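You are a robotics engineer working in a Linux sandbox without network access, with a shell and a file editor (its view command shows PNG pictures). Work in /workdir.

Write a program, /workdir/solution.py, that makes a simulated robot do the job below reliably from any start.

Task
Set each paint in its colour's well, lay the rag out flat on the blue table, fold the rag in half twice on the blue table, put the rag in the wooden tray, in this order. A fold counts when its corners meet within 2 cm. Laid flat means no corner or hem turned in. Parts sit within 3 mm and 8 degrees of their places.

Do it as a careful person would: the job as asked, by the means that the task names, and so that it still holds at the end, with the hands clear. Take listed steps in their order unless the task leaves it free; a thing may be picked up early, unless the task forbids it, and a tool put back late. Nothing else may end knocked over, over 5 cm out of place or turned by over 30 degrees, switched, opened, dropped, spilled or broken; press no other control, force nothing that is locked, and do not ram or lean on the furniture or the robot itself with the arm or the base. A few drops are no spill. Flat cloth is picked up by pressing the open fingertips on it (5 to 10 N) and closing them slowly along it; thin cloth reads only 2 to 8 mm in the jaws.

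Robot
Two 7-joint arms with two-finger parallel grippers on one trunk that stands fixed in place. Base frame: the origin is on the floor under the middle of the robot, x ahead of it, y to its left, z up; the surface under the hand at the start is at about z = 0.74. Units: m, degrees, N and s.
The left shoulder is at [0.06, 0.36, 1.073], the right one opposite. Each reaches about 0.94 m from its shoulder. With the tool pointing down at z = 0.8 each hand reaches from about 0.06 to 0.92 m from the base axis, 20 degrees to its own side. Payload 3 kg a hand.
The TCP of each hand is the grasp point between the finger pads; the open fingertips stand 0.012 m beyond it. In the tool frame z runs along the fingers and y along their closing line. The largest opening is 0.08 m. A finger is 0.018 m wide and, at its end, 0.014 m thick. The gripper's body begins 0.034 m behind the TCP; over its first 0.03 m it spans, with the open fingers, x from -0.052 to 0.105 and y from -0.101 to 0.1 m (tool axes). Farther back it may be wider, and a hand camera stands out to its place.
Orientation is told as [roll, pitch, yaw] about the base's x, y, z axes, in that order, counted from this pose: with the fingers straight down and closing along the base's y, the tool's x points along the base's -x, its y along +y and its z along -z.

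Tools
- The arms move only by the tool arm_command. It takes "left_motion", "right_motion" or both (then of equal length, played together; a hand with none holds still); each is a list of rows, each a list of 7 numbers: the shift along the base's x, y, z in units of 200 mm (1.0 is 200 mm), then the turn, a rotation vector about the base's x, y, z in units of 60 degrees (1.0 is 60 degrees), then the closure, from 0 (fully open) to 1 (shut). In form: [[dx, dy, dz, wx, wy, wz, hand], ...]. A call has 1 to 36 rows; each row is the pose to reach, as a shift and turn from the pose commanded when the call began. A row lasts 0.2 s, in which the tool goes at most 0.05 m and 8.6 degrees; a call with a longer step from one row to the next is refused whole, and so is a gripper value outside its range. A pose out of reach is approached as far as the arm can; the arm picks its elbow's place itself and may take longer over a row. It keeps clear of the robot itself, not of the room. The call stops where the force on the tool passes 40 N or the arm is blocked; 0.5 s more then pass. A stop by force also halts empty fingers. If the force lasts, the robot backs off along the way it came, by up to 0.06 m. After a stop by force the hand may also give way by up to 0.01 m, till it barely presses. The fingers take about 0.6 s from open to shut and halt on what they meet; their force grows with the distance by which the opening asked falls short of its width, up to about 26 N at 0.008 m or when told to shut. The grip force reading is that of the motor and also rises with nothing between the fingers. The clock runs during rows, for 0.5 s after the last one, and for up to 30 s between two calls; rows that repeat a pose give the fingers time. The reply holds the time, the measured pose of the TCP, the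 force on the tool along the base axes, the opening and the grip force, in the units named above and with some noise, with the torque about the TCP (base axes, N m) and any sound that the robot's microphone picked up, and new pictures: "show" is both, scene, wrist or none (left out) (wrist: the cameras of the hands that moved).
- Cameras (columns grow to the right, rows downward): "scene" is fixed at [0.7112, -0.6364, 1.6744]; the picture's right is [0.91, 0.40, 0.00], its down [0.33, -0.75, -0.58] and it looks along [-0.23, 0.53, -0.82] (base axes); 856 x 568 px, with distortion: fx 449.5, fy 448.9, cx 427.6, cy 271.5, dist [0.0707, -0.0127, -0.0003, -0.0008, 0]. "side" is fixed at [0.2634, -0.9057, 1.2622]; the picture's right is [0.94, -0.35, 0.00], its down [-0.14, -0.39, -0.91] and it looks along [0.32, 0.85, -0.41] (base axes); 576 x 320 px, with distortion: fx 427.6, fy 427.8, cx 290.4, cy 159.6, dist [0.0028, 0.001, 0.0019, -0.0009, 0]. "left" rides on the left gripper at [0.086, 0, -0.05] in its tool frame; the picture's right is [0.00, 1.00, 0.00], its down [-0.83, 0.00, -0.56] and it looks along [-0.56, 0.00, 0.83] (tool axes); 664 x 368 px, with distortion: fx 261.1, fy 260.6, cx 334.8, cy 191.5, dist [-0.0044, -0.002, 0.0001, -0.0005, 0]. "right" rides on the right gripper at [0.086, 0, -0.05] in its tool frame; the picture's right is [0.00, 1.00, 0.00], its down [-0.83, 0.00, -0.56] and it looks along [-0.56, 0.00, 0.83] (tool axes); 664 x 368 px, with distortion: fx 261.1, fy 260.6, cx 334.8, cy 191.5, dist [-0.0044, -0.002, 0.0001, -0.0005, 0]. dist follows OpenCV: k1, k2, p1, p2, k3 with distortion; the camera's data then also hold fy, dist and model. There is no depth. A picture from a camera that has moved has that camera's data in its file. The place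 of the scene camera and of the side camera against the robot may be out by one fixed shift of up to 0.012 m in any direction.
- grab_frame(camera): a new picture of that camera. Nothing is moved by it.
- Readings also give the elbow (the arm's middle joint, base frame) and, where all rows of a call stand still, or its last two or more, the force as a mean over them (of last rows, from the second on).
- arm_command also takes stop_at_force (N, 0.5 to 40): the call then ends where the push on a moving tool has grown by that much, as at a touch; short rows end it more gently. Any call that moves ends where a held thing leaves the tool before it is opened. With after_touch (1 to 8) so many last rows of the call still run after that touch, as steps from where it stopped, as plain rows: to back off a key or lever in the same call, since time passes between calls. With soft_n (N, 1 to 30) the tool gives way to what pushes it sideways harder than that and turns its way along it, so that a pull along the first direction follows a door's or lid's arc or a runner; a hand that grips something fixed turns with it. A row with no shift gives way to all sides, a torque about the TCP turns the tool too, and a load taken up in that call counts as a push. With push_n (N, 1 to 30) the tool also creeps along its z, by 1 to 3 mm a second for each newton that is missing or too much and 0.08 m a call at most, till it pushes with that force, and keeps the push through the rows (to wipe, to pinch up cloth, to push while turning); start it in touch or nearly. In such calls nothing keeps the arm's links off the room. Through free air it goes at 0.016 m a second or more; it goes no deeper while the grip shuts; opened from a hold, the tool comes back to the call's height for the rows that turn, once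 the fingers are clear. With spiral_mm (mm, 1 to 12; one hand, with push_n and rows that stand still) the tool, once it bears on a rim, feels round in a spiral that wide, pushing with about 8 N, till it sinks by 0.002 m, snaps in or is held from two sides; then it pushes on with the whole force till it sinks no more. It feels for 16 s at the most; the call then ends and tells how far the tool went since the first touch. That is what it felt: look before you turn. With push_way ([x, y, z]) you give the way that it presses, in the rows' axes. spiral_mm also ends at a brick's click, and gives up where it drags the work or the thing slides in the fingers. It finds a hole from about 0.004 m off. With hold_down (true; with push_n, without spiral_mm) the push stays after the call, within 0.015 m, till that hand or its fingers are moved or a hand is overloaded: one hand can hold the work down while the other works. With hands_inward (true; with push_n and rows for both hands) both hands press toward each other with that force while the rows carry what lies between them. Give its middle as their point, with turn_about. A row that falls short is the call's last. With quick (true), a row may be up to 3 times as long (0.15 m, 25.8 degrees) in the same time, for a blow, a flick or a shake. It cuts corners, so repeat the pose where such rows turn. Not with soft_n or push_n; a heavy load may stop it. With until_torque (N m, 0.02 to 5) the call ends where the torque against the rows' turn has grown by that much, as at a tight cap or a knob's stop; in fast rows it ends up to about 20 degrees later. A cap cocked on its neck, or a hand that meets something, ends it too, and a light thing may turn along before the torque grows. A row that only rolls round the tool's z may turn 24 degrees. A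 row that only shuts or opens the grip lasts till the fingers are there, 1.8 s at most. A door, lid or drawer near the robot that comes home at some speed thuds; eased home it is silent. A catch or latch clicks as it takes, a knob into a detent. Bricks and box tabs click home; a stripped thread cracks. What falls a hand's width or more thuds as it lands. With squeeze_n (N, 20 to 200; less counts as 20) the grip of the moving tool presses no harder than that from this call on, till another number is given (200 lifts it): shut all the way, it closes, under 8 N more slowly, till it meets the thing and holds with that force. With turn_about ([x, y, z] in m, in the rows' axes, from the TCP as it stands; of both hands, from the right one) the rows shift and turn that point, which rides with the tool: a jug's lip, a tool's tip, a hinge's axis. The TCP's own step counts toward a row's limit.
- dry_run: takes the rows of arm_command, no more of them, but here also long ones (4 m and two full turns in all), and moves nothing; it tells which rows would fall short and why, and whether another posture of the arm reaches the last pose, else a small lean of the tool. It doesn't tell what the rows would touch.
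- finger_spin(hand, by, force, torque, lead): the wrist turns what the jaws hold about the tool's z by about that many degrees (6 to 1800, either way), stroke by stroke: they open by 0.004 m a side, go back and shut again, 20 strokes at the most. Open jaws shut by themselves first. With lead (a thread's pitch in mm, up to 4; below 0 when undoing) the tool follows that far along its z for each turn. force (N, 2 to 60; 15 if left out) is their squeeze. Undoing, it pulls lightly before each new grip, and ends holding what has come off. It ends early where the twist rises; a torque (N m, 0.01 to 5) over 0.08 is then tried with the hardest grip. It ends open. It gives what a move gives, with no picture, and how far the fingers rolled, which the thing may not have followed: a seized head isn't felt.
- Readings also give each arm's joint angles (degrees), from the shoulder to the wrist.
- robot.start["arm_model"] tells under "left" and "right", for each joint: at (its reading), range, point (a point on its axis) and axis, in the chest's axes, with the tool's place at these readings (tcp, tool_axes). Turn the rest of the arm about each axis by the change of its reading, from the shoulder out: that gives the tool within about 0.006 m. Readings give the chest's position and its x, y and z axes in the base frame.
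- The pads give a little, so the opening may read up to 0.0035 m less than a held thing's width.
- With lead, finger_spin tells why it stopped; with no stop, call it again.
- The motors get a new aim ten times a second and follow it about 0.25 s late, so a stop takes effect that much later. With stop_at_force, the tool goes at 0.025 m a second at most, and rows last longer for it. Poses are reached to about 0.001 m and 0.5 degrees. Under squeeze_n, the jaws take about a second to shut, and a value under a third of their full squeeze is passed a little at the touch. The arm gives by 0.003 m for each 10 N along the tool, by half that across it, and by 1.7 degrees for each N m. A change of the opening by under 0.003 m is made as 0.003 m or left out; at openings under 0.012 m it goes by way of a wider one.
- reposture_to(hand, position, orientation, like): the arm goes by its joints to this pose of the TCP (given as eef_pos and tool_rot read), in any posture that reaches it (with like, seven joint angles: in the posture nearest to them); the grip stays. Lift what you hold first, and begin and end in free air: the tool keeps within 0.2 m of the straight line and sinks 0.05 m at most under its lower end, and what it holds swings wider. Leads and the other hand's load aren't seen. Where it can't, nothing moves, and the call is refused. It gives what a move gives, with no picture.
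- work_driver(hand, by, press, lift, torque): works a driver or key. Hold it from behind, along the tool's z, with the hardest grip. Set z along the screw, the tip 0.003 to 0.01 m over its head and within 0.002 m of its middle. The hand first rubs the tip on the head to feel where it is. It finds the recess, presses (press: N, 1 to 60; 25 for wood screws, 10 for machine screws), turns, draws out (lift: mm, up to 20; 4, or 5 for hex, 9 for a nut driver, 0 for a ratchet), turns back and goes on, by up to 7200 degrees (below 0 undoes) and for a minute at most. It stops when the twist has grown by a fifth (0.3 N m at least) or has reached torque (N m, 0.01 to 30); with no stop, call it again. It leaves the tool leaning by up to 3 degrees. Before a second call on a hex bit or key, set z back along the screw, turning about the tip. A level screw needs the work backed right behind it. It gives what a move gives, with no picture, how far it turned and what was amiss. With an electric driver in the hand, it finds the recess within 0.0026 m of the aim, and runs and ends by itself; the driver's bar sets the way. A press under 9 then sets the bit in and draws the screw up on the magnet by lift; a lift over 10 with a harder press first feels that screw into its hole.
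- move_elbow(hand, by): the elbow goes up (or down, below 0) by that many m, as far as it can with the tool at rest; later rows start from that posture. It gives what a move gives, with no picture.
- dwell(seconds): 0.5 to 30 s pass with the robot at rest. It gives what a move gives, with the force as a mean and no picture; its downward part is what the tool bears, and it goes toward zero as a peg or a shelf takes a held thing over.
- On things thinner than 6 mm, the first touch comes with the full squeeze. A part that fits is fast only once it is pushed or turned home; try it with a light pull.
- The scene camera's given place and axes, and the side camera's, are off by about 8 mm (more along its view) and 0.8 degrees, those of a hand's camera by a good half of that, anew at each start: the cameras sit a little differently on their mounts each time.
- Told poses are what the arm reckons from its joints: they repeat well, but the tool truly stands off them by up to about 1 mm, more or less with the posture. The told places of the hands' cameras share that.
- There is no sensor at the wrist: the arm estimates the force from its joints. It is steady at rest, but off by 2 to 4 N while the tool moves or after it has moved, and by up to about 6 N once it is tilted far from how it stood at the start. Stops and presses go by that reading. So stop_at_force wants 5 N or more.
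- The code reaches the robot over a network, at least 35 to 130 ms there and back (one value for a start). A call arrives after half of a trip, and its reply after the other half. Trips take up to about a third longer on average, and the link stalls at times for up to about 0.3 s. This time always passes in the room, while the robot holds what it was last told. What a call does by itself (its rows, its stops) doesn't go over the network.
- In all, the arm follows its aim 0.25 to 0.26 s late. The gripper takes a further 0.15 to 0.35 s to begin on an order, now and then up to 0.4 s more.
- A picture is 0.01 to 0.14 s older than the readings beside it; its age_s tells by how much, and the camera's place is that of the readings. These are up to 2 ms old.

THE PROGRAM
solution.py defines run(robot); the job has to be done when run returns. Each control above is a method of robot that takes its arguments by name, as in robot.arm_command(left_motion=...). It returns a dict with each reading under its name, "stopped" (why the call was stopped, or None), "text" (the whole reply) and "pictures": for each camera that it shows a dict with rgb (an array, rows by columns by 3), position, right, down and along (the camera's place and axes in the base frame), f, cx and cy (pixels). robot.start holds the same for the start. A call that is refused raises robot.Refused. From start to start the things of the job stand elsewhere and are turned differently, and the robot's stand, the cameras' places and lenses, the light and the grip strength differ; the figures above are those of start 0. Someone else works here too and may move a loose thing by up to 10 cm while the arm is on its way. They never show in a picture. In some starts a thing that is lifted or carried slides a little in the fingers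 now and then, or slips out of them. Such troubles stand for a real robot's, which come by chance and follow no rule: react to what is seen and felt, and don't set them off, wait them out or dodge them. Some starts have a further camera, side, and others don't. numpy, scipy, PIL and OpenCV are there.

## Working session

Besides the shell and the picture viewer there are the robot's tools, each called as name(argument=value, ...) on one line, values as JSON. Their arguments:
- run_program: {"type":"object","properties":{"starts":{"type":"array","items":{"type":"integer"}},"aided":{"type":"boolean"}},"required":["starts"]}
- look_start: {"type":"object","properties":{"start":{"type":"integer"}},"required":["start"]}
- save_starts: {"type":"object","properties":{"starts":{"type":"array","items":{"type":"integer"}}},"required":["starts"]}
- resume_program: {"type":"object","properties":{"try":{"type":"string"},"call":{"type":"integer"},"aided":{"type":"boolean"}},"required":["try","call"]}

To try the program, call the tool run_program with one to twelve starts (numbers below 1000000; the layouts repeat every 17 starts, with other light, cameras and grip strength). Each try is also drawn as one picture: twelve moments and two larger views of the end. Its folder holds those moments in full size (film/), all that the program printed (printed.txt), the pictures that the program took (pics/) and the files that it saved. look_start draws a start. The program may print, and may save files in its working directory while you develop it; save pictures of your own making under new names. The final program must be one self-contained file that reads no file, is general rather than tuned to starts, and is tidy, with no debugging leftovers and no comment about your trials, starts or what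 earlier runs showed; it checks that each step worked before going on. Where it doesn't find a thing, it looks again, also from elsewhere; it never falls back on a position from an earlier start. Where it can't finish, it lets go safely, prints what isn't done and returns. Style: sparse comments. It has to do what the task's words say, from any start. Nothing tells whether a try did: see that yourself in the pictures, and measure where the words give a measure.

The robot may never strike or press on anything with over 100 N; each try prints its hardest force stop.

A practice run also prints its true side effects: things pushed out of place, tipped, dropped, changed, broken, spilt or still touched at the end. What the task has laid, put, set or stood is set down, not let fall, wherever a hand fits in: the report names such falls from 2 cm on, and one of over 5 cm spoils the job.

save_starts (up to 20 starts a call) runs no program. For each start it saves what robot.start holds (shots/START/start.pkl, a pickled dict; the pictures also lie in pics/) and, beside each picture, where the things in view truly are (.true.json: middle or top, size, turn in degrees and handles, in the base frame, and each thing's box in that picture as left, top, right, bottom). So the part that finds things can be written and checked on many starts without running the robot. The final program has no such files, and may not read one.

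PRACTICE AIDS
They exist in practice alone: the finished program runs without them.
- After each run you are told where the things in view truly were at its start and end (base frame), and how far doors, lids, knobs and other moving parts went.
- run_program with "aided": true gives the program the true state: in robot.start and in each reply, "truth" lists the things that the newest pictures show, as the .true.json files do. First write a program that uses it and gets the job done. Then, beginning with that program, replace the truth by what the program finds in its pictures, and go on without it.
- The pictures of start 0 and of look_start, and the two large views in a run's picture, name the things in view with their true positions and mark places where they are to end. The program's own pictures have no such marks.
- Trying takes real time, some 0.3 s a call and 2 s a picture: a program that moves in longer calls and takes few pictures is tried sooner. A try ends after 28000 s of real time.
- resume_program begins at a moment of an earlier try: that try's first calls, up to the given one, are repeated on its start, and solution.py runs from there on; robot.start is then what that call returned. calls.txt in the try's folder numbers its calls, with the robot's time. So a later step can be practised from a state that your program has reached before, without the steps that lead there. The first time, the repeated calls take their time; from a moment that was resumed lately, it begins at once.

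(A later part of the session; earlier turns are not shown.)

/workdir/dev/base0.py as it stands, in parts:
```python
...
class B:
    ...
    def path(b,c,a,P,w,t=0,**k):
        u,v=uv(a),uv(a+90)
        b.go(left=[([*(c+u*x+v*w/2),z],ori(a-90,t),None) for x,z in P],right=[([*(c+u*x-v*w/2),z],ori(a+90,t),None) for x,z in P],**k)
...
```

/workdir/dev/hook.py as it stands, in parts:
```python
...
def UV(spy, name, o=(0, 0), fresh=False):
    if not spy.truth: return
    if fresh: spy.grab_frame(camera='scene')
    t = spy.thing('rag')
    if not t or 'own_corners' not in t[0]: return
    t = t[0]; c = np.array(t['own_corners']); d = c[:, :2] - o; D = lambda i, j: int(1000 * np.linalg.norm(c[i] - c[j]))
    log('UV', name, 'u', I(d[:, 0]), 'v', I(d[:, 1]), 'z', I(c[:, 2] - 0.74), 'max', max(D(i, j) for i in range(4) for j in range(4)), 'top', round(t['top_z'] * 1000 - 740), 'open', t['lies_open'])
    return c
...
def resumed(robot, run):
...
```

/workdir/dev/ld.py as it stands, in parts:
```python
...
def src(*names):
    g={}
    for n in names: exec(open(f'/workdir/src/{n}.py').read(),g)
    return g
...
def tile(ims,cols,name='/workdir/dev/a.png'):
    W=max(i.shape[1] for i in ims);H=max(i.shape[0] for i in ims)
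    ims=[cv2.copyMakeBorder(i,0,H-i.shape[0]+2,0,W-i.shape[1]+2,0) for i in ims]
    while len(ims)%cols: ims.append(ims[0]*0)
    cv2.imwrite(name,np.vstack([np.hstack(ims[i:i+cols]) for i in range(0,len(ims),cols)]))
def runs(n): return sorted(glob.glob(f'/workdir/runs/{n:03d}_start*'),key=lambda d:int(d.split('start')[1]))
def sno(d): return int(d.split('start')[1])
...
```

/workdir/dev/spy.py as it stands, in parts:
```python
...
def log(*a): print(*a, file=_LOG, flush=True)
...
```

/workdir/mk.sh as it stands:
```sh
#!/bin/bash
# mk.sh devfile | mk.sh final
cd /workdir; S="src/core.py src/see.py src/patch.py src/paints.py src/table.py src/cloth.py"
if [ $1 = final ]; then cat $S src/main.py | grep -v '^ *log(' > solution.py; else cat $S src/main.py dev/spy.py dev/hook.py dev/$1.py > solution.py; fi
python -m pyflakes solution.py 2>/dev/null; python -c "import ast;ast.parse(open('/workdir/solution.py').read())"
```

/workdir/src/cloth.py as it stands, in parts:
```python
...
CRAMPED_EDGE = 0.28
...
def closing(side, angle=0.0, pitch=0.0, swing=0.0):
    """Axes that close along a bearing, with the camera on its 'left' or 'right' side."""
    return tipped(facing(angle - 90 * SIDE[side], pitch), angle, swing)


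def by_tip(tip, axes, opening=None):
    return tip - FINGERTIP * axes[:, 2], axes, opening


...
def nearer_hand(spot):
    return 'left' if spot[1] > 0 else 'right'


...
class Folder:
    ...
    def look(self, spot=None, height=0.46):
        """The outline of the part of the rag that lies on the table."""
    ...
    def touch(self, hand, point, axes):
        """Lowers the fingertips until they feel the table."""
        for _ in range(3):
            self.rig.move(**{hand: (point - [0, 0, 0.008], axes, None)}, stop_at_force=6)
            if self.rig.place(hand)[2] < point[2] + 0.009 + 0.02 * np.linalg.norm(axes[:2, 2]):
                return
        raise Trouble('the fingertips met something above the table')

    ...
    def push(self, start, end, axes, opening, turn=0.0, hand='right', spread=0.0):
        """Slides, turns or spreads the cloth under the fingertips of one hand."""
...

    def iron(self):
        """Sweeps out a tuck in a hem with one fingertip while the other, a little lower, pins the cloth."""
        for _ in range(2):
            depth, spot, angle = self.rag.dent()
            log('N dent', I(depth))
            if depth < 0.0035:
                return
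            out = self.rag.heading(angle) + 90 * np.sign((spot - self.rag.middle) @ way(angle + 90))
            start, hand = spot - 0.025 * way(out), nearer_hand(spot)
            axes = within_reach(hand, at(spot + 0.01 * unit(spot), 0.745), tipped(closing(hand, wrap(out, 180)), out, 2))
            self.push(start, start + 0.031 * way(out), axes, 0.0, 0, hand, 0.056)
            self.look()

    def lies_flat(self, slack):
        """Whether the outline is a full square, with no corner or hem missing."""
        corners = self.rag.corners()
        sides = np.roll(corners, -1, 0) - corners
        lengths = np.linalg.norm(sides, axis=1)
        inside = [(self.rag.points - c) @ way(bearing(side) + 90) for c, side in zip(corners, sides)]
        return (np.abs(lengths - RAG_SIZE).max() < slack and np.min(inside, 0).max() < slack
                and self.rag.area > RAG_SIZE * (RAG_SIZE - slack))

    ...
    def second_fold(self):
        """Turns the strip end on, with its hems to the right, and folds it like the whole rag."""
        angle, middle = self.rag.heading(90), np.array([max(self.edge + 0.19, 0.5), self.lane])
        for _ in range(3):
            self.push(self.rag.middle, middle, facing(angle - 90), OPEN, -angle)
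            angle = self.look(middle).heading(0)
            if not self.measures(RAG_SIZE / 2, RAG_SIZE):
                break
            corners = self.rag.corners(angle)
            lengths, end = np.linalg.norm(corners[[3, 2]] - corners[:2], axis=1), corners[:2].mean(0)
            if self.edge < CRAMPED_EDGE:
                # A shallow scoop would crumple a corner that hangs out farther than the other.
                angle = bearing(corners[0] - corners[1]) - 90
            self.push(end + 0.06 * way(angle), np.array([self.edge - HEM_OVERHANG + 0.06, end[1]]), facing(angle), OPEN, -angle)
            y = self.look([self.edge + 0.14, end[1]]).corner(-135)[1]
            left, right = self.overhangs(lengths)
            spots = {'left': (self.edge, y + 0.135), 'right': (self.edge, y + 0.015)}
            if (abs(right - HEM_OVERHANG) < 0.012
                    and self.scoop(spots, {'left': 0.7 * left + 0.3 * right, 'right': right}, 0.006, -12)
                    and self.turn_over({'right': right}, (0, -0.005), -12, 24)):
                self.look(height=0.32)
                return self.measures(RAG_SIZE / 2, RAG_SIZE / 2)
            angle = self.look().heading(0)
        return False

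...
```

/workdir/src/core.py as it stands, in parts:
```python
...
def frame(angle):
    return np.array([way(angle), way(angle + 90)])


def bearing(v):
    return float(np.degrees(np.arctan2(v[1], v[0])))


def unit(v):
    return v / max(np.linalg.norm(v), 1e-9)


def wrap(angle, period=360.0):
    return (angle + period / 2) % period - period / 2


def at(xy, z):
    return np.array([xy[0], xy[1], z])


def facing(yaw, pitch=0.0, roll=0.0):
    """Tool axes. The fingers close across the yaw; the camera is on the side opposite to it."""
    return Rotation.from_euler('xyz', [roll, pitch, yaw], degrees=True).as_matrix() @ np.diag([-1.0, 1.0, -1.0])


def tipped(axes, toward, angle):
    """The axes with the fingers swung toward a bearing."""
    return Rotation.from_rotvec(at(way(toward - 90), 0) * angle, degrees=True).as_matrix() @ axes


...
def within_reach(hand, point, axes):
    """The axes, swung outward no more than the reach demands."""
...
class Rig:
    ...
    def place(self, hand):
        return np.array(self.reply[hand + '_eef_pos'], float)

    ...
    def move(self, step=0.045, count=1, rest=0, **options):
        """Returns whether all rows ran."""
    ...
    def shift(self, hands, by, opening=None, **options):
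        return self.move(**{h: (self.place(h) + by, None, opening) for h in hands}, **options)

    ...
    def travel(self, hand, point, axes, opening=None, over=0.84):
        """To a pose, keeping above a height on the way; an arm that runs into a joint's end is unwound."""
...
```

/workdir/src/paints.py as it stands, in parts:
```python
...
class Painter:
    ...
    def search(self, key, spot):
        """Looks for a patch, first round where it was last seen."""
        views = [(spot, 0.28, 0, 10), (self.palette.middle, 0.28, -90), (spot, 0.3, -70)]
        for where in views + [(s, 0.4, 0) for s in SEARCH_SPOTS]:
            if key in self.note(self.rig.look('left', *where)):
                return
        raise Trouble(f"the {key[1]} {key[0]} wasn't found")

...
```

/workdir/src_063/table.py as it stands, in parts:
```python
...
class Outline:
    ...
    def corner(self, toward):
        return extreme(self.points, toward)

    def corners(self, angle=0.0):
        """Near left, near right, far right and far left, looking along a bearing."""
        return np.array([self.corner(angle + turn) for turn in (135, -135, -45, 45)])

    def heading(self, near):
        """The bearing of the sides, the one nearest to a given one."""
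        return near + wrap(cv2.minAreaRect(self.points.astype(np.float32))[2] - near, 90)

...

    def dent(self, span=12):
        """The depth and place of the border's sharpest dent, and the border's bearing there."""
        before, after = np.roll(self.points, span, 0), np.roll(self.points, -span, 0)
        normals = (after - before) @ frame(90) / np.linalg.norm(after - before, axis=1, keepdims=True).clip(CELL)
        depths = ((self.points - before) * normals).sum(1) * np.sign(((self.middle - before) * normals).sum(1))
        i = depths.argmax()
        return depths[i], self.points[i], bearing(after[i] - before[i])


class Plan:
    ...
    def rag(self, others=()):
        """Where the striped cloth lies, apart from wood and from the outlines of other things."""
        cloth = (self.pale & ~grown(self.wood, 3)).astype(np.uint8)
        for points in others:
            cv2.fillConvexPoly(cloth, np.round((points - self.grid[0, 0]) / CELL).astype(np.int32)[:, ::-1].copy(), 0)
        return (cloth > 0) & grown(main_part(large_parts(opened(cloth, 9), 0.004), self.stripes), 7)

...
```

View /workdir/dev/a.png

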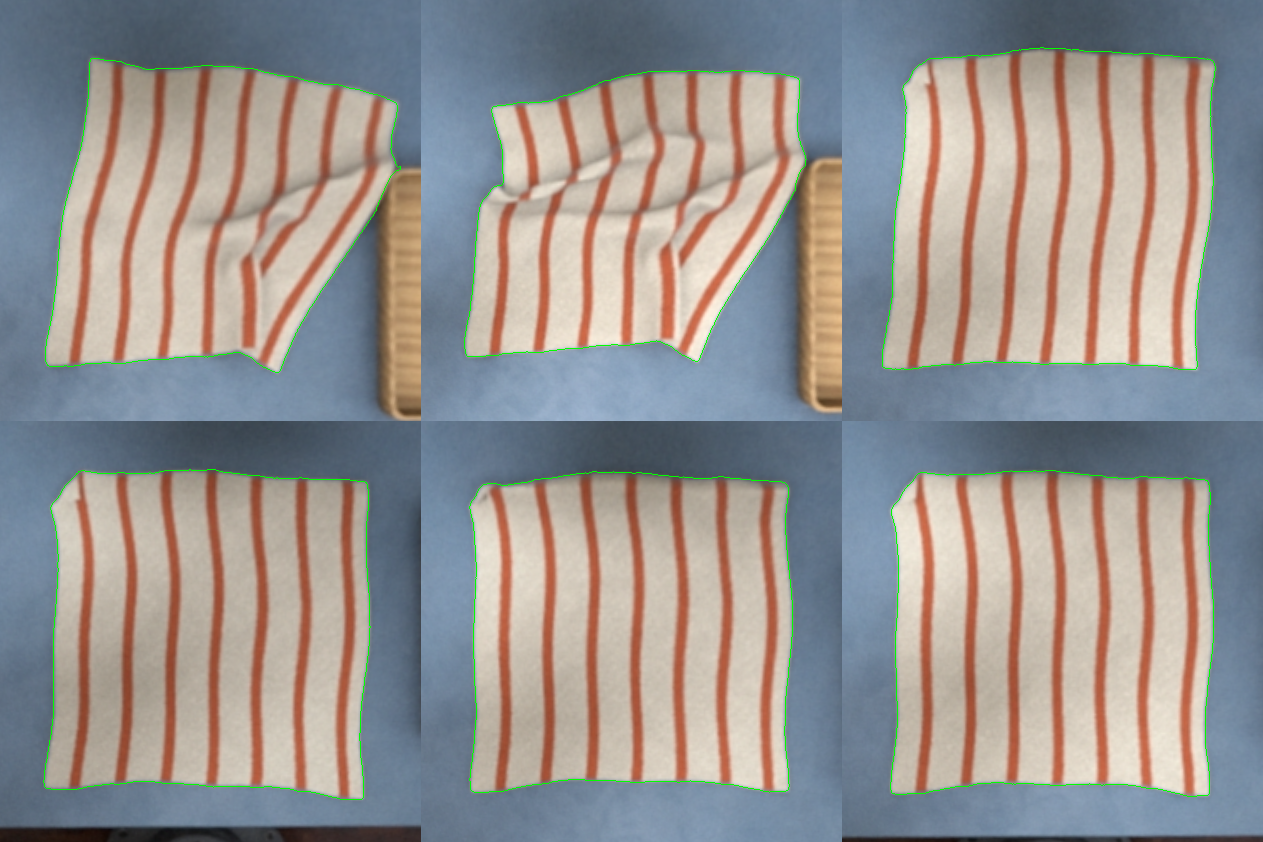

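```bash
cd /workdir/dev && cat ld.py | head -30; cat > blunt.py <<'E'
from ld import *
import cv2,glob,os
def way(a): return np.array([np.cos(np.radians(a)),np.sin(np.radians(a))])
for name in ('draw_on_table2','lay_flat3'):
  out=[]
  for r in (57,58,59,60,61,62,63,64,65):
    for d in runs(r):
        p=d+f'/t_{name}.png'
        if not os.path.exists(p): continue
        im=cv2.imread(p)[::-1,::-1]; pts=np.argwhere((im==[0,255,0]).all(-1)).astype(float)
        b=[]
        for t in (135,-135,-45,45):
            re_=pts@way(t); b.append(np.ptp(pts[re_>re_.max()-4]@way(t+90)))
        out.append((max(b),r,sno(d),np.round(b)))
  out.sort(key=lambda x:-x[0]); print(name,len(out),np.percentile([o[0] for o in out],[10,50,90]))
  for o in out[:8]: print(o)
E
python blunt.py
```

```text
import glob,json,cv2,numpy as np,sys,os
sys.path.insert(0,'/workdir/dev')
def src(*names):
    g={}
    for n in names: exec(open(f'/workdir/src/{n}.py').read(),g)
    return g
def pics(d,cam='left',start=False):
    out=[]
    for f in sorted(glob.glob(f'{d}/pics/*_{cam}.png')):
        if '/000_' in f and not start: continue
        p=json.load(open(f[:-3]+'json')); p['rgb']=cv2.imread(f)[...,::-1].copy(); p['file']=f; out.append(p)
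    return out
def tile(ims,cols,name='/workdir/dev/a.png'):
    W=max(i.shape[1] for i in ims);H=max(i.shape[0] for i in ims)
    ims=[cv2.copyMakeBorder(i,0,H-i.shape[0]+2,0,W-i.shape[1]+2,0) for i in ims]
    while len(ims)%cols: ims.append(ims[0]*0)
    cv2.imwrite(name,np.vstack([np.hstack(ims[i:i+cols]) for i in range(0,len(ims),cols)]))
def runs(n): return sorted(glob.glob(f'/workdir/runs/{n:03d}_start*'),key=lambda d:int(d.split('start')[1]))
def sno(d): return int(d.split('start')[1])
def truth0(s):
    d=json.load(open(f'/workdir/shots/{s%17}/pics/000_scene.true.json')); d=[v for v in d.values() if isinstance(v,list) and v and isinstance(v[0],dict)][0]
    return {a['name']:a for a in d}
draw_on_table2 83 [12.16223664 14.14213562 21.21320344]
(np.float64(38.18376618407355), 65, 237, array([10., 10., 13., 38.]))
(np.float64(29.698484809835), 65, 329, array([10.,  8., 14., 30.]))
(np.float64(26.8700576850888), 65, 40, array([10.,  8., 10., 27.]))
(np.float64(24.74873734152915), 58, 8, array([13.,  8., 14., 25.]))
(np.float64(24.041630560342654), 59, 205, array([11., 10., 14., 24.]))
(np.float64(24.041630560342597), 63, 228, array([13., 10., 14., 24.]))
(np.float64(21.21320343559646), 61, 57, array([11., 10., 14., 21.]))
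(np.float64(21.213203435596455), 61, 217, array([13.,  8., 14., 21.]))
lay_flat3 83 [12.72792206 14.14213562 15.55634919]
(np.float64(36.76955262170048), 65, 237, array([13., 10., 11., 37.]))
(np.float64(31.112698372208076), 65, 329, array([11.,  8., 13., 31.]))
(np.float64(16.97056274847715), 65, 295, array([13.,  8., 11., 17.]))
(np.float64(16.970562748477146), 59, 212, array([11.,  8., 13., 17.]))
(np.float64(16.970562748477125), 63, 229, array([11., 10., 13., 17.]))
(np.float64(16.97056274847712), 57, 6, array([13., 11., 14., 17.]))
(np.float64(16.97056274847712), 65, 234, array([13., 10., 14., 17.]))
(np.float64(16.2634559672906), 65, 312, array([13., 10., 14., 16.]))
```

```bash
cd /workdir/dev && python -c "
from ld import *
ims=[]
S=[(65,237),(65,329),(65,40),(58,8),(59,205),(63,228),(59,212)]
for n in ('draw_on_table2','lay_flat1','lay_flat3'):
  for r,s in S:
    im=cv2.imread(f'/workdir/runs/{r:03d}_start{s}/t_{n}.png'); ims.append(cv2.resize(im[30:120,30:120],None,fx=2,fy=2))
tile(ims,len(S))
"; cd ../runs; for d in 065_start329 065_start40 058_start8 059_start205 063_start228 059_start212; do echo $d; grep -E '^UV (draw_on_table2|lay_flat3)' $d/log.txt; done; grep -n -A45 'SEE draw_on_table1' 065_start329/log.txt | cut -c1-170
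```

```text
065_start329
UV draw_on_table2 u [182 166 478 465] v [ 188 -123 -149  129] z [ 1  5  1 16] max 448 top 16 open 0.96
UV lay_flat3 u [133 124 439 439] v [ 174 -144 -150  151] z [ 1  4  1 12] max 445 top 12 open 1.0
065_start40
UV draw_on_table2 u [161 181 478 468] v [ 150 -163 -157  143] z [1 5 1 1] max 441 top 14 open 0.97
UV lay_flat3 u [125 122 437 443] v [ 158 -161 -165  150] z [1 4 1 1] max 449 top 7 open 1.0
058_start8
UV draw_on_table2 u [ 88  90 398 394] v [ 170 -140 -153  151] z [1 5 2 1] max 447 top 12 open 0.99
UV lay_flat3 u [ 48  45 362 365] v [ 170 -149 -151  165] z [1 4 1 1] max 449 top 7 open 1.0
059_start205
UV draw_on_table2 u [113 114 423 420] v [ 170 -140 -157  148] z [1 5 2 1] max 450 top 12 open 0.98
UV lay_flat3 u [ 66  58 376 383] v [ 163 -156 -160  154] z [1 4 1 1] max 449 top 7 open 1.0
063_start228
UV draw_on_table2 u [ 87  92 401 393] v [ 137 -172 -185  120] z [1 5 3 1] max 449 top 12 open 0.99
UV lay_flat3 u [ 47  39 357 364] v [ 135 -183 -188  127] z [1 4 1 1] max 449 top 6 open 1.0
059_start212
UV draw_on_table2 u [114  92 399 398] v [ 194 -117 -153  152] z [ 1  5  1 15] max 449 top 21 open 0.96
UV lay_flat3 u [ 55  51 368 370] v [ 171 -148 -151  156] z [ 1  5  1 11] max 449 top 11 open 1.0
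77:SEE draw_on_table1 u [ 75  84 368 358] v [255  70  23 235] size [317 231] angle -3.7 area 0.565
78-UV draw_on_table1 u [ 80  84 369 359] v [244  70  23 236] z [1 4 1 1] max 363 top 43 open 0.59
79-#41 t=73.6 (4s) 12 
80-    l [0.5848, 0.2511, 0.8606] [-0.2, 0.0, -87.4] F=[0.4, 0.0, -0.1] gap=0.0441 gf=0.1 q=[-6, 18, 17, 130, -10, 33, -69]
81-    r [0.596, 0.0032, 0.8608] [0.2, 0.1, 92.5] F=[-0.7, -0.6, -0.4] gap=0.0437 gf=0.1 q=[20, 34, 16, 105, -13, 44, -50]
82-#42 t=74.4 (2s) move_elbow hand=left by=0.2
83-    l [0.5848, 0.2512, 0.8606] [-0.2, 0.0, -87.4] F=[0.5, 0.0, -0.1] gap=0.0441 gf=0.1 q=[-6, 18, 17, 130, -10, 33, -69]
84-    TEXT left hand out of reach, approached as far as the arm can: row 1
85-#43 t=75.3 (1s) move_elbow hand=right by=0.2
86-    r [0.596, 0.0032, 0.8607] [0.2, 0.1, 92.5] F=[-0.7, -0.6, -0.5] gap=0.0437 gf=0.0 q=[20, 34, 16, 105, -13, 44, -50]
87-    TEXT right hand out of reach, approached as far as the arm can: row 1
88-#44 t=76.7 (1s) 4 
89-    l [0.5861, 0.2216, 0.7746] [0.1, -0.1, -87.4] F=[0.2, 0.9, -0.6] gap=0.0441 gf=0.0 q=[0, 31, 13, 126, -16, 24, -61]
90-    r [0.5949, 0.034, 0.7747] [0.0, -0.4, 93.0] F=[0.4, -1.4, 1.4] gap=0.0437 gf=0.1 q=[24, 46, 14, 99, -16, 37, -47]
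91-#45 t=78.5 (4s) 1 stop_at_force=6
92-    l [0.5856, 0.2228, 0.7542] [0.0, -0.1, -87.4] F=[0.4, -0.2, 2.3] gap=0.0441 gf=0.1 q=[1, 34, 12, 126, -18, 22, -60]
93-    STOP stopped in row 1 (left hand): the force on the tool changed by as much as was asked; the commanded pose now lies on the row's line, as far along as the tool g
94-#46 t=80.3 (9s) 1 stop_at_force=6
95-    r [0.5947, 0.0341, 0.7548] [0.1, -0.4, 92.9] F=[0.2, 0.1, 2.6] gap=0.0437 gf=0.0 q=[24, 48, 13, 98, -16, 36, -47]
96-    STOP stopped in row 1 (right hand): the force on the tool changed by as much as was asked; the commanded pose now lies on the row's line, as far along as the tool 
97-#47 t=81.3 (9s) 2 push_n=7
98-    l [0.5857, 0.2227, 0.7539] [0.0, -0.1, -87.4] F=[-0.3, -0.1, 5.5] gap=0.0441 gf=0.2 q=[1, 34, 12, 125, -18, 22, -60]
99-    r [0.5948, 0.034, 0.7546] [0.1, -0.5, 93.0] F=[-0.8, 0.1, 6.0] gap=0.0437 gf=0.1 q=[24, 48, 13, 98, -16, 36, -47]
100-#48 t=84.1 (22s) 6 push_n=7
101-    l [0.5861, 0.2223, 0.7538] [-0.2, 0.0, -87.4] F=[-1.9, 0.1, 7.4] gap=0.0118 gf=1.8 q=[1, 34, 12, 125, -18, 22, -60]
102-    r [0.5942, 0.0344, 0.7546] [0.2, -0.2, 92.9] F=[-1.4, 0.2, 6.6] gap=0.0129 gf=0.5 q=[24, 48, 13, 97, -16, 36, -47]
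103-#49 t=90.1 (33s) 3 push_n=7 squeeze_n=26
104-    l [0.5861, 0.222, 0.7539] [0.2, 0.0, -87.4] F=[-0.6, -1.5, 8.2] gap=0.0042 gf=8.1 q=[1, 34, 11, 125, -18, 22, -60]
105-    r [0.5951, 0.034, 0.7547] [-0.1, -0.2, 92.9] F=[-0.8, -1.6, 6.9] gap=0.0038 gf=4.2 q=[24, 48, 13, 97, -16, 36, -47]
106-#50 t=94.9 (28s) 21 
107-    l [0.3688, 0.1455, 1.0683] [0.1, -0.1, -89.8] F=[0.1, -4.5, 0.2] gap=0.0034 gf=6.1 q=[8, -34, 25, 149, 15, 63, -68]
108-    r [0.3685, -0.146, 1.0687] [-0.1, 0.0, 90.1] F=[0.4, 5.9, -0.2] gap=0.0027 gf=28.0 q=[18, -32, 15, 149, 9, 62, -63]
109-#51 t=99.9 (25s) 22 
110-    l [0.6951, 0.1461, 0.7607] [-0.4, -0.1, -90.4] F=[-1.4, -3.8, 0.7] gap=0.0034 gf=6.0 q=[4, 49, 16, 96, -19, 39, -60]
111-    r [0.6952, -0.1462, 0.7605] [0.2, 0.0, 90.1] F=[-0.4, 4.5, 0.4] gap=0.0027 gf=28.3 q=[11, 48, 8, 96, -10, 37, -66]
112-#52 t=102.7 (10s) 3 
113-    l [0.6949, 0.1449, 0.7613] [-0.4, -0.1, -90.4] F=[-0.5, 0.9, -0.1] gap=0.0433 gf=0.1 q=[4, 49, 16, 96, -19, 39, -60]
114-    r [0.6952, -0.1458, 0.7612] [0.2, -0.1, 90.1] F=[-0.4, -1.6, 0.0] gap=0.0445 gf=0.1 q=[11, 48, 8, 96, -10, 37, -66]
115-#53 t=104.1 (4s) 4 
116-    l [0.6953, 0.1497, 0.8293] [-0.3, -0.1, -90.3] F=[-1.5, 0.2, -1.6] gap=0.0433 gf=0.1 q=[2, 41, 18, 98, -17, 44, -62]
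117-    r [0.6955, -0.1484, 0.8282] [0.3, -0.1, 89.7] F=[-0.1, -0.6, -0.3] gap=0.0445 gf=0.1 q=[10, 40, 10, 98, -9, 43, -66]
118->> look from draw_on_table
119-#54 t=106.9 (3s) 11 
120-    r [0.4501, -0.4195, 1.0007] [-0.2, 0.1, 60.2] F=[1.0, -1.4, 0.4] gap=0.0445 gf=0.0 q=[-8, -21, 0, 152, 0, 49, -68]
121-#55 t=110.3 (5s) 14 
122-    l [0.6134, 0.0271, 1.1152] [-4.4, 28.2, -2.1] F=[0.0, -0.1, -0.8] gap=0.0775 gf=0.1 q=[19, 38, 11, 57, 10, 109, 30]
```

View /workdir/dev/a.png

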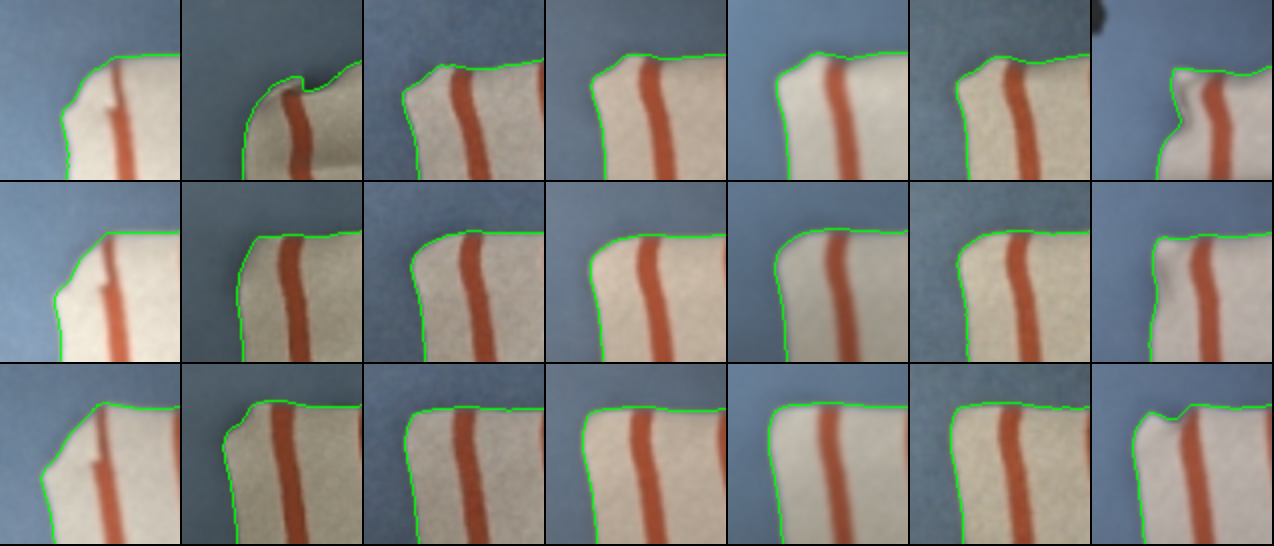

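```bash
cd /workdir && cp -r src src_065 && python - <<'E'
import re
p='src/table.py'; s=open(p).read()
s=s.replace('''    def dent(self, span=12):''','''    def tip(self, toward):
        """The width and place of the last millimetres of a corner."""
        reach = self.points @ way(toward)
        last = self.points[reach > reach.max() - 0.004]
        return np.ptp(last @ way(toward + 90)), last.mean(0)

    def dent(self, span=12):''')
open(p,'w').write(s)
p='src/cloth.py'; s=open(p).read()
old=s[s.index('    def iron(self):'):s.index('    def lies_flat(')]
new='''    def flaw(self):
        """A spot just inside a turned-in corner or a tuck in a hem, and the bearing out from it."""
        for out in self.rag.heading(0) + np.array([45, -45, 135, -135]):
            width, spot = self.rag.tip(out)
            if width > 0.021:
                return spot - (0.018 + width / 2) * way(out), out
        depth, spot, angle = self.rag.dent()
        out = self.rag.heading(angle) + 90 * np.sign((spot - self.rag.middle) @ way(angle + 90))
        return (spot - 0.025 * way(out), out) if depth > 0.0035 else None

    def iron(self):
        """Sweeps flaws out with one fingertip while the other, a little lower, pins the cloth."""
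        for _ in range(3):
            flaw = self.flaw()
            log('N flaw', flaw)
            if not flaw:
                return
            start, out = flaw
            end, hand = start + 0.031 * way(out), nearer_hand(start)
            axes = within_reach(hand, at(end + 0.01 * unit(end), 0.745), tipped(closing(hand, wrap(out, 180)), out, 2))
            self.push(start, end, axes, 0.0, 0, hand, 0.056)
            self.look()

'''
s=s.replace(old,new)
s=s.replace('''            if self.edge < CRAMPED_EDGE:
                # A shallow scoop would crumple a corner that hangs out farther than the other.
                angle = bearing(corners[0] - corners[1]) - 90
''','')
open(p,'w').write(s)
E
cat > dev/r6.py <<'E'

def run(robot):
    spy, rig, f = resumed(robot, 65)
    f.look([f.edge + 0.22, f.lane]); f.iron(); log('N flat', f.lies_flat(0.014))
E
./mk.sh r6; grep -B1 'SEE lay_flat3 ' runs/065_start329/log.txt
```

```text
#92 pic left
SEE lay_flat3 u [134 123 438 451] v [ 173 -145 -151  155] size [325 326] angle -1.9 area 0.96
```

resume_program(try="065_start237", call=184, aided=true)

```text
start 237: the program ran to its end; ended at 304 s after 8 calls; force stops 0; side effects: cloth tray was pushed out of place; picture: runs/066_start237/film.png
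truly, at the start (base frame, m): enamel palette middle [0.633, 0.579, 0.745], turned -103.0 degrees; paint pan middle [0.483, 0.574, 0.751], turned -86.0 degrees; paint pan middle [0.49, 0.481, 0.751], turned -81.0 degrees; paint pan middle [0.476, 0.666, 0.751], turned -91.0 degrees; paint pan middle [0.479, 0.62, 0.751], turned -81.0 degrees; paint pan middle [0.486, 0.527, 0.751], turned -91.0 degrees; rag middle [0.616, 0.246, 0.754], its own corners [[0.476, 0.337, 0.741], [0.481, 0.172, 0.746], [0.752, 0.115, 0.741], [0.751, 0.337, 0.741]], 57% lying open; blue table top [0.745, 0.24, 0.74], turned 90.0 degrees; cloth tray top [0.59, 0.034, 0.745], turned -67.0 degrees; grey paint tray middle [0.483, 0.574, 0.745], turned -86.0 degrees; wooden tray middle [0.59, 0.034, 0.755], turned -67.0 degrees
truly, at the end (base frame, m): enamel palette middle [0.632, 0.578, 0.745], turned -103.0 degrees; paint pan middle [0.66, 0.66, 0.752], turned -103.0 degrees; paint pan middle [0.651, 0.618, 0.752], turned -103.0 degrees; paint pan middle [0.641, 0.576, 0.752], turned -103.0 degrees; paint pan middle [0.632, 0.534, 0.752], turned -102.0 degrees; paint pan middle [0.622, 0.492, 0.752], turned -103.0 degrees; rag middle [0.596, 0.021, 0.741], its own corners [[0.439, 0.185, 0.741], [0.429, -0.133, 0.744], [0.744, -0.138, 0.741], [0.74, 0.158, 0.757]], 100% lying open; blue table top [0.745, 0.24, 0.74], turned 90.0 degrees; cloth tray top [0.602, -0.315, 0.745], turned -90.0 degrees; wooden tray middle [0.602, -0.315, 0.755], turned -90.0 degrees
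```

```bash
cd /workdir; d=$(ls -d runs/* | tail -1); echo $d; cut -c1-190 $d/log.txt
```

```text
runs/066_start237
>> look from run
#1 t=293.9 (1s) 2 
    l [0.6442, 0.0616, 1.1197] [-6.4, 24.7, -3.2] F=[-0.6, 0.8, 1.6] gap=0.0799 gf=0.1 q=[25, 38, -5, 55, 17, 109, 21]
#2 pic left
SEE run1 u [ 42  31 349 358] v [ 182 -137 -140  151] size [325 323] angle -2.0 area 0.952
UV run1 u [ 42  30 347 329] v [ 183 -136 -140  146] z [1 4 1 8] max 444 top 8 open 1.0
N flaw (array([0.7206, 0.1316]), np.float64(43.031837463378906))
#3 t=296.8 (3s) 10 
    l [0.7205, 0.1314, 0.785] [2.2, -0.3, -46.9] F=[-0.1, 0.7, 1.7] gap=0.0 gf=16.4 q=[23, 48, -4, 90, 2, 40, -28]
#4 t=299.0 (6s) 1 stop_at_force=6
    l [0.7205, 0.1316, 0.7542] [2.1, 0.2, -46.9] F=[-0.6, -0.3, 3.9] gap=0.0 gf=16.7 q=[22, 52, -4, 88, 2, 39, -28]
    STOP stopped in row 1 (left hand): the force on the tool changed by as much as was asked; the commanded pose now lies on the row's line, as far along as the tool got
#5 t=300.4 (6s) 4 push_n=4 push_way=[0, 0, -1]
    l [0.7427, 0.1522, 0.7548] [1.4, -0.3, -46.9] F=[1.5, -0.2, 3.7] gap=0.0559 gf=0.3 q=[20, 54, -3, 84, 2, 41, -31]
#6 t=301.5 (3s) 3 
    l [0.7429, 0.1523, 0.8135] [1.8, -0.4, -46.9] F=[1.1, -0.7, 1.9] gap=0.0559 gf=0.1 q=[20, 47, -3, 87, 1, 45, -30]
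>> look from iron
#7 t=304.1 (4s) 10 
    l [0.6349, 0.0492, 1.1176] [-5.8, 26.3, -3.2] F=[0.3, 0.3, 0.8] gap=0.0795 gf=0.0 q=[25, 38, -3, 54, 17, 110, 23]
#8 pic left
SEE iron1 u [ 44  35 349 361] v [ 184 -134 -138  165] size [327 322] angle -1.6 area 0.956
UV iron1 u [ 44  34 349 345] v [ 185 -133 -138  158] z [ 1  4  1 17] max 444 top 17 open 1.0
N flaw None
N flat False
```

```bash
cd /workdir && cat > dev/r6.py <<'E'

def sweep(f, start, out, travel, tilt, push, rest):
    rig = f.rig; hand = 'left'; axes = tipped(closing(hand, wrap(out, 180)), out, 2)
    point = by_tip(at(start, 0.741), axes)[0]
    rig.travel(hand, at(point, 0.785), axes, 0.0); f.touch(hand, point, axes)
    rig.move(left=(rig.place(hand) + at(travel * way(out), -0.0005), None, 0.056), step=0.012, count=5, rest=1, push_n=4, push_way=[0, 0, -1])
    rig.move(left=(None, tipped(closing(hand, wrap(out, 180)), out, tilt), None), rest=rest, push_n=push, push_way=[0, 0, -1])
    UV(rig.robot, 'pressed', (f.edge, 0), True)
    rig.shift([hand], [0, 0, 0.06], step=0.02)
    UV(rig.robot, 'lifted', (f.edge, 0), True)
def run(robot):
    spy, rig, f = resumed(robot, 65)
    f.look([f.edge + 0.22, f.lane]); start, out = f.flaw()
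    sweep(f, start, out, 0.010, -2, 10, 8)
    f.look(); log(f.lies_flat(0.014), f.rag.tip(45))
    sweep(f, start + 0.004 * way(out), out, 0.006, -3, 20, 12)
    f.look(); log(f.lies_flat(0.014), f.rag.tip(45))
    sweep(f, start + 0.004 * way(out), out, 0.0, -3, 20, 12)
    f.look(); log(f.lies_flat(0.014), f.rag.tip(45))
E
./mk.sh r6
```

```text
(no output)
```

resume_program(try="065_start237", call=184, aided=true)

```text
start 237: the program ran to its end; ended at 335 s after 29 calls; force stops 0; side effects: cloth tray was pushed out of place; picture: runs/067_start237/film.png
truly, at the start (base frame, m): enamel palette middle [0.633, 0.579, 0.745], turned -103.0 degrees; paint pan middle [0.483, 0.574, 0.751], turned -86.0 degrees; paint pan middle [0.49, 0.481, 0.751], turned -81.0 degrees; paint pan middle [0.476, 0.666, 0.751], turned -91.0 degrees; paint pan middle [0.479, 0.62, 0.751], turned -81.0 degrees; paint pan middle [0.486, 0.527, 0.751], turned -91.0 degrees; rag middle [0.616, 0.246, 0.754], its own corners [[0.476, 0.337, 0.741], [0.481, 0.172, 0.746], [0.752, 0.115, 0.741], [0.751, 0.337, 0.741]], 57% lying open; blue table top [0.745, 0.24, 0.74], turned 90.0 degrees; cloth tray top [0.59, 0.034, 0.745], turned -67.0 degrees; grey paint tray middle [0.483, 0.574, 0.745], turned -86.0 degrees; wooden tray middle [0.59, 0.034, 0.755], turned -67.0 degrees
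truly, at the end (base frame, m): enamel palette middle [0.632, 0.578, 0.745], turned -103.0 degrees; paint pan middle [0.66, 0.66, 0.752], turned -103.0 degrees; paint pan middle [0.651, 0.618, 0.752], turned -103.0 degrees; paint pan middle [0.641, 0.576, 0.752], turned -103.0 degrees; paint pan middle [0.632, 0.534, 0.752], turned -102.0 degrees; paint pan middle [0.622, 0.492, 0.752], turned -103.0 degrees; rag middle [0.591, 0.017, 0.742], its own corners [[0.437, 0.183, 0.741], [0.425, -0.136, 0.744], [0.742, -0.14, 0.741], [0.719, 0.16, 0.76]], 97% lying open; blue table top [0.745, 0.24, 0.74], turned 90.0 degrees; cloth tray top [0.602, -0.315, 0.745], turned -90.0 degrees; wooden tray middle [0.602, -0.315, 0.755], turned -90.0 degrees
```

```bash
cd /workdir; d=$(ls -d runs/* | tail -1); echo $d; grep -E '^(UV|SEE|True|False)' $d/log.txt | cut -c1-190
```

```text
runs/067_start237
SEE run1 u [ 42  31 348 358] v [ 182 -136 -139  151] size [324 323] angle -2.0 area 0.949
UV run1 u [ 42  30 347 329] v [ 183 -136 -140  146] z [1 4 1 8] max 444 top 8 open 1.0
UV pressed u [ 42  30 347 340] v [ 183 -136 -140  153] z [ 1  4  1 16] max 444 top 16 open 1.0
UV lifted u [ 42  30 347 340] v [ 183 -136 -140  154] z [ 1  4  1 16] max 444 top 16 open 1.0
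SEE run2 u [ 42  30 348 355] v [ 182 -136 -140  158] size [328 320] angle -2.2 area 0.954
UV run2 u [ 42  30 347 340] v [ 183 -136 -140  154] z [ 1  4  1 16] max 444 top 16 open 1.0
False (np.float64(0.028284271247461912), array([0.7441, 0.1608]))
UV pressed u [ 42  30 347 334] v [ 183 -136 -140  160] z [ 1  4  1 21] max 444 top 21 open 0.99
UV lifted u [ 42  30 347 335] v [ 183 -136 -140  160] z [ 1  4  1 21] max 444 top 21 open 0.99
SEE run3 u [ 42  31 347 343] v [ 182 -136 -140  166] size [326 321] angle -2.0 area 0.944
UV run3 u [ 42  30 347 335] v [ 183 -136 -140  160] z [ 1  4  1 21] max 444 top 21 open 0.99
False (np.float64(0.018384776310850226), array([0.7362, 0.1632]))
UV pressed u [ 42  30 347 316] v [ 183 -136 -140  140] z [ 1  4  1 21] max 444 top 26 open 0.94
UV lifted u [ 42  30 347 324] v [ 183 -136 -140  160] z [ 1  4  1 20] max 444 top 25 open 0.97
SEE run4 u [ 41  31 348 332] v [ 182 -136 -140  164] size [327 321] angle -2.0 area 0.931
UV run4 u [ 42  30 347 324] v [ 183 -136 -140  160] z [ 1  4  1 20] max 444 top 25 open 0.97
False (np.float64(0.018384776310850226), array([0.7263, 0.1614]))
```

```bash
cd /workdir/dev && cat > sh.py <<'E'
from ld import *
import re
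C=src('core'); facing,way,frame=C['facing'],C['way'],C['frame']
def nums(l,k): return np.array(re.search(' '+k+r' \[(.*?)\]',l)[1].split(),float)
def P(l): return np.array([nums(l,'u'),nums(l,'v'),nums(l,'z')]).T
rows=[]
for r in sys.argv[1:]:
  for d in runs(int(r)):
    L=open(d+'/log.txt').read().split('\n')
    try:
        i=next(i for i,l in enumerate(L) if re.search(r' 6 push_n=7',l)); k=next(k for k in range(i,len(L)) if L[k].startswith('UV draw_on_table'))
        z=next(l for l in L if l.startswith('UV lay_flat3'))
    except StopIteration: continue
    edge=float(next(l for l in L if l.startswith('N table')).split()[2])
    A=P([l for l in L[:i] if l.startswith('UV ')][-1]); B=P(L[k]); l=L[i+1]
    a=re.findall(r'\[(.*?)\]',l); p,ro=[np.array(x.split(','),float) for x in a[:2]]; ax=facing(ro[2],ro[1],ro[0]); t=(p+0.012*ax[:,2])*1000-[edge,0,740]
    c=np.argmin(np.linalg.norm(A[:,:2]-t[:2],axis=1)); off=frame(ro[2]+90)@(A[c,:2]-t[:2])
    gaps=[float(re.search(r'gap=(\S+)',x)[1])*1000 for x in L[i:k] if x.startswith('    l [')][:4]; gf=[float(re.search(r'gf=(\S+)',x)[1]) for x in L[i:k] if x.startswith('    l [')][:4]
    im=cv2.imread(d+'/t_draw_on_table2.png')[::-1,::-1]; pts=np.argwhere((im==[0,255,0]).all(-1)).astype(float); re_=pts@way(45); b=np.ptp(pts[re_>re_.max()-4]@way(135))
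    rows.append((b,f"{r} {sno(d):3d} L{sno(d)%17:2d} c{c} off {off[0]:5.1f} {off[1]:5.1f} z0 {A[c,2]:.0f} tipz {t[2]:.1f} yaw {ro[2]+90:5.1f} gap {gaps[1]:.1f} {gaps[3]:.1f} gf {gf[1]:.0f} blunt {b:.0f} z {B[c,2]:.0f} top {re.search(r'top (\d+)',L[k])[1]} end z {P(z)[c,2]:.0f} top {re.search(r'top (\d+)',z)[1]}"))
for b,s in sorted(rows,reverse=True): print(s)
E
python sh.py 59 61 63 64 65
```

```text
65 237 L16 c3 off  16.8  13.8 z0 1 tipz 1.9 yaw   4.8 gap 4.4 4.4 gf 5 blunt 38 z 12 top 12 end z 8 top 8
65 329 L 6 c3 off  18.5  12.9 z0 1 tipz 1.8 yaw   2.6 gap 4.2 3.4 gf 8 blunt 30 z 16 top 16 end z 12 top 12
65  40 L 6 c3 off  19.2  10.9 z0 1 tipz 1.5 yaw   2.8 gap 3.4 2.6 gf 2 blunt 27 z 1 top 14 end z 1 top 7
59 205 L 1 c3 off  18.5  10.7 z0 1 tipz 2.7 yaw   3.5 gap 2.7 2.7 gf 28 blunt 24 z 1 top 12 end z 1 top 7
63 228 L 7 c3 off  18.5  12.2 z0 1 tipz 1.9 yaw   2.9 gap 2.6 2.6 gf 31 blunt 24 z 1 top 12 end z 1 top 6
61  57 L 6 c3 off  18.1  12.2 z0 1 tipz 1.9 yaw   2.9 gap 2.5 2.5 gf 30 blunt 21 z 1 top 12 end z 1 top 7
63 229 L 8 c3 off  18.3  11.6 z0 1 tipz 2.3 yaw   4.0 gap 2.4 2.4 gf 26 blunt 21 z 2 top 13 end z 1 top 7
61 217 L13 c3 off  17.2  13.5 z0 1 tipz 2.4 yaw   2.3 gap 2.7 2.7 gf 23 blunt 21 z 6 top 12 end z 1 top 7
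64 233 L12 c3 off  18.8  10.3 z0 1 tipz 1.7 yaw -15.0 gap 2.4 2.4 gf 23 blunt 21 z 2 top 11 end z 1 top 7
65 312 L 6 c3 off  18.7  13.7 z0 1 tipz 1.8 yaw   2.6 gap 2.5 2.5 gf 24 blunt 18 z 7 top 12 end z 1 top 7
64 295 L 6 c3 off  17.6  11.8 z0 1 tipz 1.8 yaw   2.6 gap 2.8 2.8 gf 24 blunt 17 z 3 top 12 end z 1 top 7
65 295 L 6 c3 off  17.9  11.4 z0 1 tipz 2.2 yaw   2.6 gap 2.8 2.8 gf 24 blunt 16 z 3 top 14 end z 1 top 7
65 234 L13 c3 off  17.0  10.9 z0 1 tipz 2.1 yaw   3.0 gap 2.7 2.7 gf 26 blunt 16 z 2 top 12 end z 1 top 7
64 221 L 0 c3 off  17.3  11.7 z0 1 tipz 1.9 yaw   3.0 gap 2.8 2.8 gf 23 blunt 16 z 3 top 13 end z 1 top 7
61  40 L 6 c3 off  19.7  13.6 z0 1 tipz 1.8 yaw   2.9 gap 3.4 3.4 gf 7 blunt 16 z 10 top 19 end z 9 top 10
65 236 L15 c3 off  17.2  11.2 z0 1 tipz 2.0 yaw  -0.2 gap 2.5 2.5 gf 27 blunt 13 z 3 top 13 end z 1 top 7
63 226 L 5 c3 off  17.0  10.5 z0 1 tipz 2.1 yaw -12.3 gap 2.4 2.6 gf 28 blunt 13 z 2 top 13 end z 1 top 6
59 227 L 6 c3 off  19.5  13.6 z0 1 tipz 2.3 yaw   2.9 gap 2.6 2.6 gf 29 blunt 13 z 3 top 16 end z 1 top 7
59 209 L 5 c3 off  15.1   9.0 z0 1 tipz 1.7 yaw -12.8 gap 2.5 2.5 gf 22 blunt 13 z 1 top 12 end z 1 top 6
63 222 L 1 c3 off  17.9  11.8 z0 1 tipz 1.9 yaw   3.0 gap 2.5 2.5 gf 22 blunt 13 z 3 top 16 end z 1 top 7
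65 346 L 6 c3 off  19.3  13.1 z0 1 tipz 1.8 yaw   2.8 gap 2.6 2.6 gf 26 blunt 12 z 3 top 16 end z 1 top 6
63  74 L 6 c3 off  17.8  12.1 z0 1 tipz 1.9 yaw   3.1 gap 4.6 2.4 gf 3 blunt 12 z 1 top 14 end z 1 top 7
64 240 L 2 c3 off  15.7  11.5 z0 1 tipz 1.6 yaw   4.4 gap 2.2 2.2 gf 22 blunt 11 z 8 top 15 end z 4 top 5
65 242 L 4 c3 off  18.1   9.5 z0 1 tipz 2.1 yaw -18.7 gap 2.4 2.4 gf 27 blunt 11 z 3 top 13 end z 1 top 7
64 278 L 6 c3 off  19.4  13.0 z0 1 tipz 2.0 yaw   2.9 gap 2.7 2.7 gf 23 blunt 11 z 3 top 17 end z 1 top 7
64  40 L 6 c3 off  19.4  11.7 z0 1 tipz 1.4 yaw   2.5 gap 3.4 3.1 gf 3 blunt 11 z 1 top 14 end z 1 top 7
63 224 L 3 c3 off  16.2  10.2 z0 1 tipz 2.4 yaw -11.7 gap 2.6 2.6 gf 22 blunt 11 z 1 top 12 end z 1 top 6
63 223 L 2 c3 off  15.9  13.4 z0 1 tipz 1.9 yaw   5.8 gap 2.4 2.4 gf 33 blunt 11 z 1 top 15 end z 1 top 6
61 219 L15 c3 off  18.8  13.1 z0 1 tipz 2.4 yaw  -0.4 gap 11.1 11.1 gf 22 blunt 11 z 1 top 13 end z 1 top 7
59 244 L 6 c3 off  18.1  12.6 z0 1 tipz 2.0 yaw   3.0 gap 2.7 2.7 gf 21 blunt 11 z 1 top 17 end z 1 top 7
59 211 L 7 c3 off  18.8  13.6 z0 1 tipz 2.2 yaw   3.3 gap 2.7 2.7 gf 25 blunt 11 z 2 top 16 end z 1 top 7
59 208 L 4 c3 off  17.8  10.3 z0 1 tipz 3.8 yaw -18.8 gap 2.5 2.5 gf 29 blunt 11 z 2 top 12 end z 1 top 6
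59 207 L 3 c3 off  18.0  11.1 z0 1 tipz 1.9 yaw -12.2 gap 5.9 2.6 gf 5 blunt 11 z 1 top 13 end z 1 top 6
65  74 L 6 c3 off  17.5  12.6 z0 1 tipz 1.9 yaw   3.0 gap 3.1 2.9 gf 8 blunt 11 z 2 top 16 end z 1 top 7
64 230 L 9 c3 off  19.1  11.7 z0 1 tipz 1.1 yaw  -0.7 gap 2.5 2.5 gf 24 blunt 11 z 2 top 14 end z 1 top 7
63  91 L 6 c3 off  18.9  14.7 z0 1 tipz 1.6 yaw   2.8 gap 4.1 3.6 gf 8 blunt 11 z 1 top 16 end z 1 top 7
59 206 L 2 c3 off  15.6  13.4 z0 1 tipz 2.1 yaw   5.6 gap 2.4 2.4 gf 32 blunt 11 z 1 top 14 end z 1 top 6
64 232 L11 c3 off  17.0  12.2 z0 1 tipz 1.8 yaw   3.0 gap 2.5 2.5 gf 28 blunt 11 z 1 top 16 end z 1 top 7
61  23 L 6 c3 off  18.9  13.2 z0 1 tipz 1.5 yaw   2.6 gap 2.6 2.6 gf 23 blunt 11 z 3 top 17 end z 1 top 7
63 221 L 0 c3 off  19.4  11.9 z0 1 tipz 1.6 yaw   3.2 gap 2.5 2.5 gf 22 blunt 11 z 3 top 16 end z 1 top 7
64  74 L 6 c3 off  16.0  12.2 z0 1 tipz 2.1 yaw   2.5 gap 2.6 2.6 gf 23 blunt 11 z 2 top 16 end z 1 top 7
63 225 L 4 c3 off  18.4   8.5 z0 1 tipz 1.2 yaw -19.2 gap 2.6 2.6 gf 24 blunt 10 z 2 top 18 end z 1 top 6
61 215 L11 c3 off  17.7  12.7 z0 1 tipz 2.2 yaw   2.5 gap 2.7 2.6 gf 21 blunt 10 z 3 top 16 end z 1 top 7
59 261 L 6 c3 off  17.7  11.9 z0 1 tipz 1.7 yaw   2.8 gap 2.6 2.5 gf 30 blunt 10 z 3 top 16 end z 1 top 6
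59 212 L 8 c3 off  17.1  12.4 z0 1 tipz 2.2 yaw   3.8 gap 2.8 2.8 gf 27 blunt 10 z 15 top 21 end z 11 top 11
65 235 L14 c3 off  16.9  12.0 z0 1 tipz 1.4 yaw  -1.9 gap 2.6 2.6 gf 21 blunt 10 z 1 top 17 end z 1 top 7
61 214 L10 c3 off  18.3  12.8 z0 1 tipz 1.7 yaw  -2.4 gap 2.5 2.6 gf 25 blunt 10 z 1 top 17 end z 1 top 7
59 210 L 6 c3 off  19.5  12.6 z0 1 tipz 1.5 yaw   2.9 gap 4.6 2.4 gf 6 blunt 10 z 3 top 18 end z 1 top 7
64 239 L 1 c3 off  18.3  12.9 z0 1 tipz 1.4 yaw   2.9 gap 3.5 3.1 gf 3 blunt 10 z 2 top 17 end z 1 top 7
63 212 L 8 c3 off  18.4  12.2 z0 1 tipz 1.8 yaw   4.1 gap 3.7 3.1 gf 5 blunt 10 z 3 top 16 end z 1 top 7
61 213 L 9 c3 off  17.2  13.0 z0 1 tipz 2.2 yaw  -0.9 gap 2.6 2.6 gf 22 blunt 10 z 2 top 16 end z 1 top 7
61   6 L 6 c3 off  20.3  11.5 z0 1 tipz 1.8 yaw   2.8 gap 3.8 2.9 gf 4 blunt 10 z 1 top 17 end z 1 top 7
63  40 L 6 c3 off  19.9  13.3 z0 1 tipz 1.2 yaw   3.1 gap 2.6 2.6 gf 23 blunt 9 z 2 top 17 end z 1 top 7
61 216 L12 c3 off  16.8   9.5 z0 1 tipz 1.6 yaw -15.4 gap 2.5 2.5 gf 22 blunt 9 z 2 top 17 end z 1 top 6
59 204 L 0 c3 off  18.3  13.9 z0 1 tipz 2.1 yaw   2.8 gap 3.0 2.6 gf 22 blunt 9 z 1 top 16 end z 1 top 7
65 241 L 3 c3 off  16.3  11.3 z0 1 tipz 2.5 yaw -12.0 gap 3.4 3.1 gf 7 blunt 9 z 8 top 12 end z 5 top 6
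61 220 L16 c3 off  17.1  12.1 z0 1 tipz 0.8 yaw   6.1 gap 2.5 2.5 gf 24 blunt 8 z 1 top 21 end z 1 top 6
61 218 L14 c3 off  18.0  11.8 z0 1 tipz 1.4 yaw  -1.6 gap 2.8 2.8 gf 11 blunt 8 z 3 top 17 end z 1 top 6
64 231 L10 c3 off  18.5  13.5 z0 1 tipz 1.9 yaw  -1.8 gap 4.9 2.6 gf 3 blunt 8 z 1 top 17 end z 1 top 7
```

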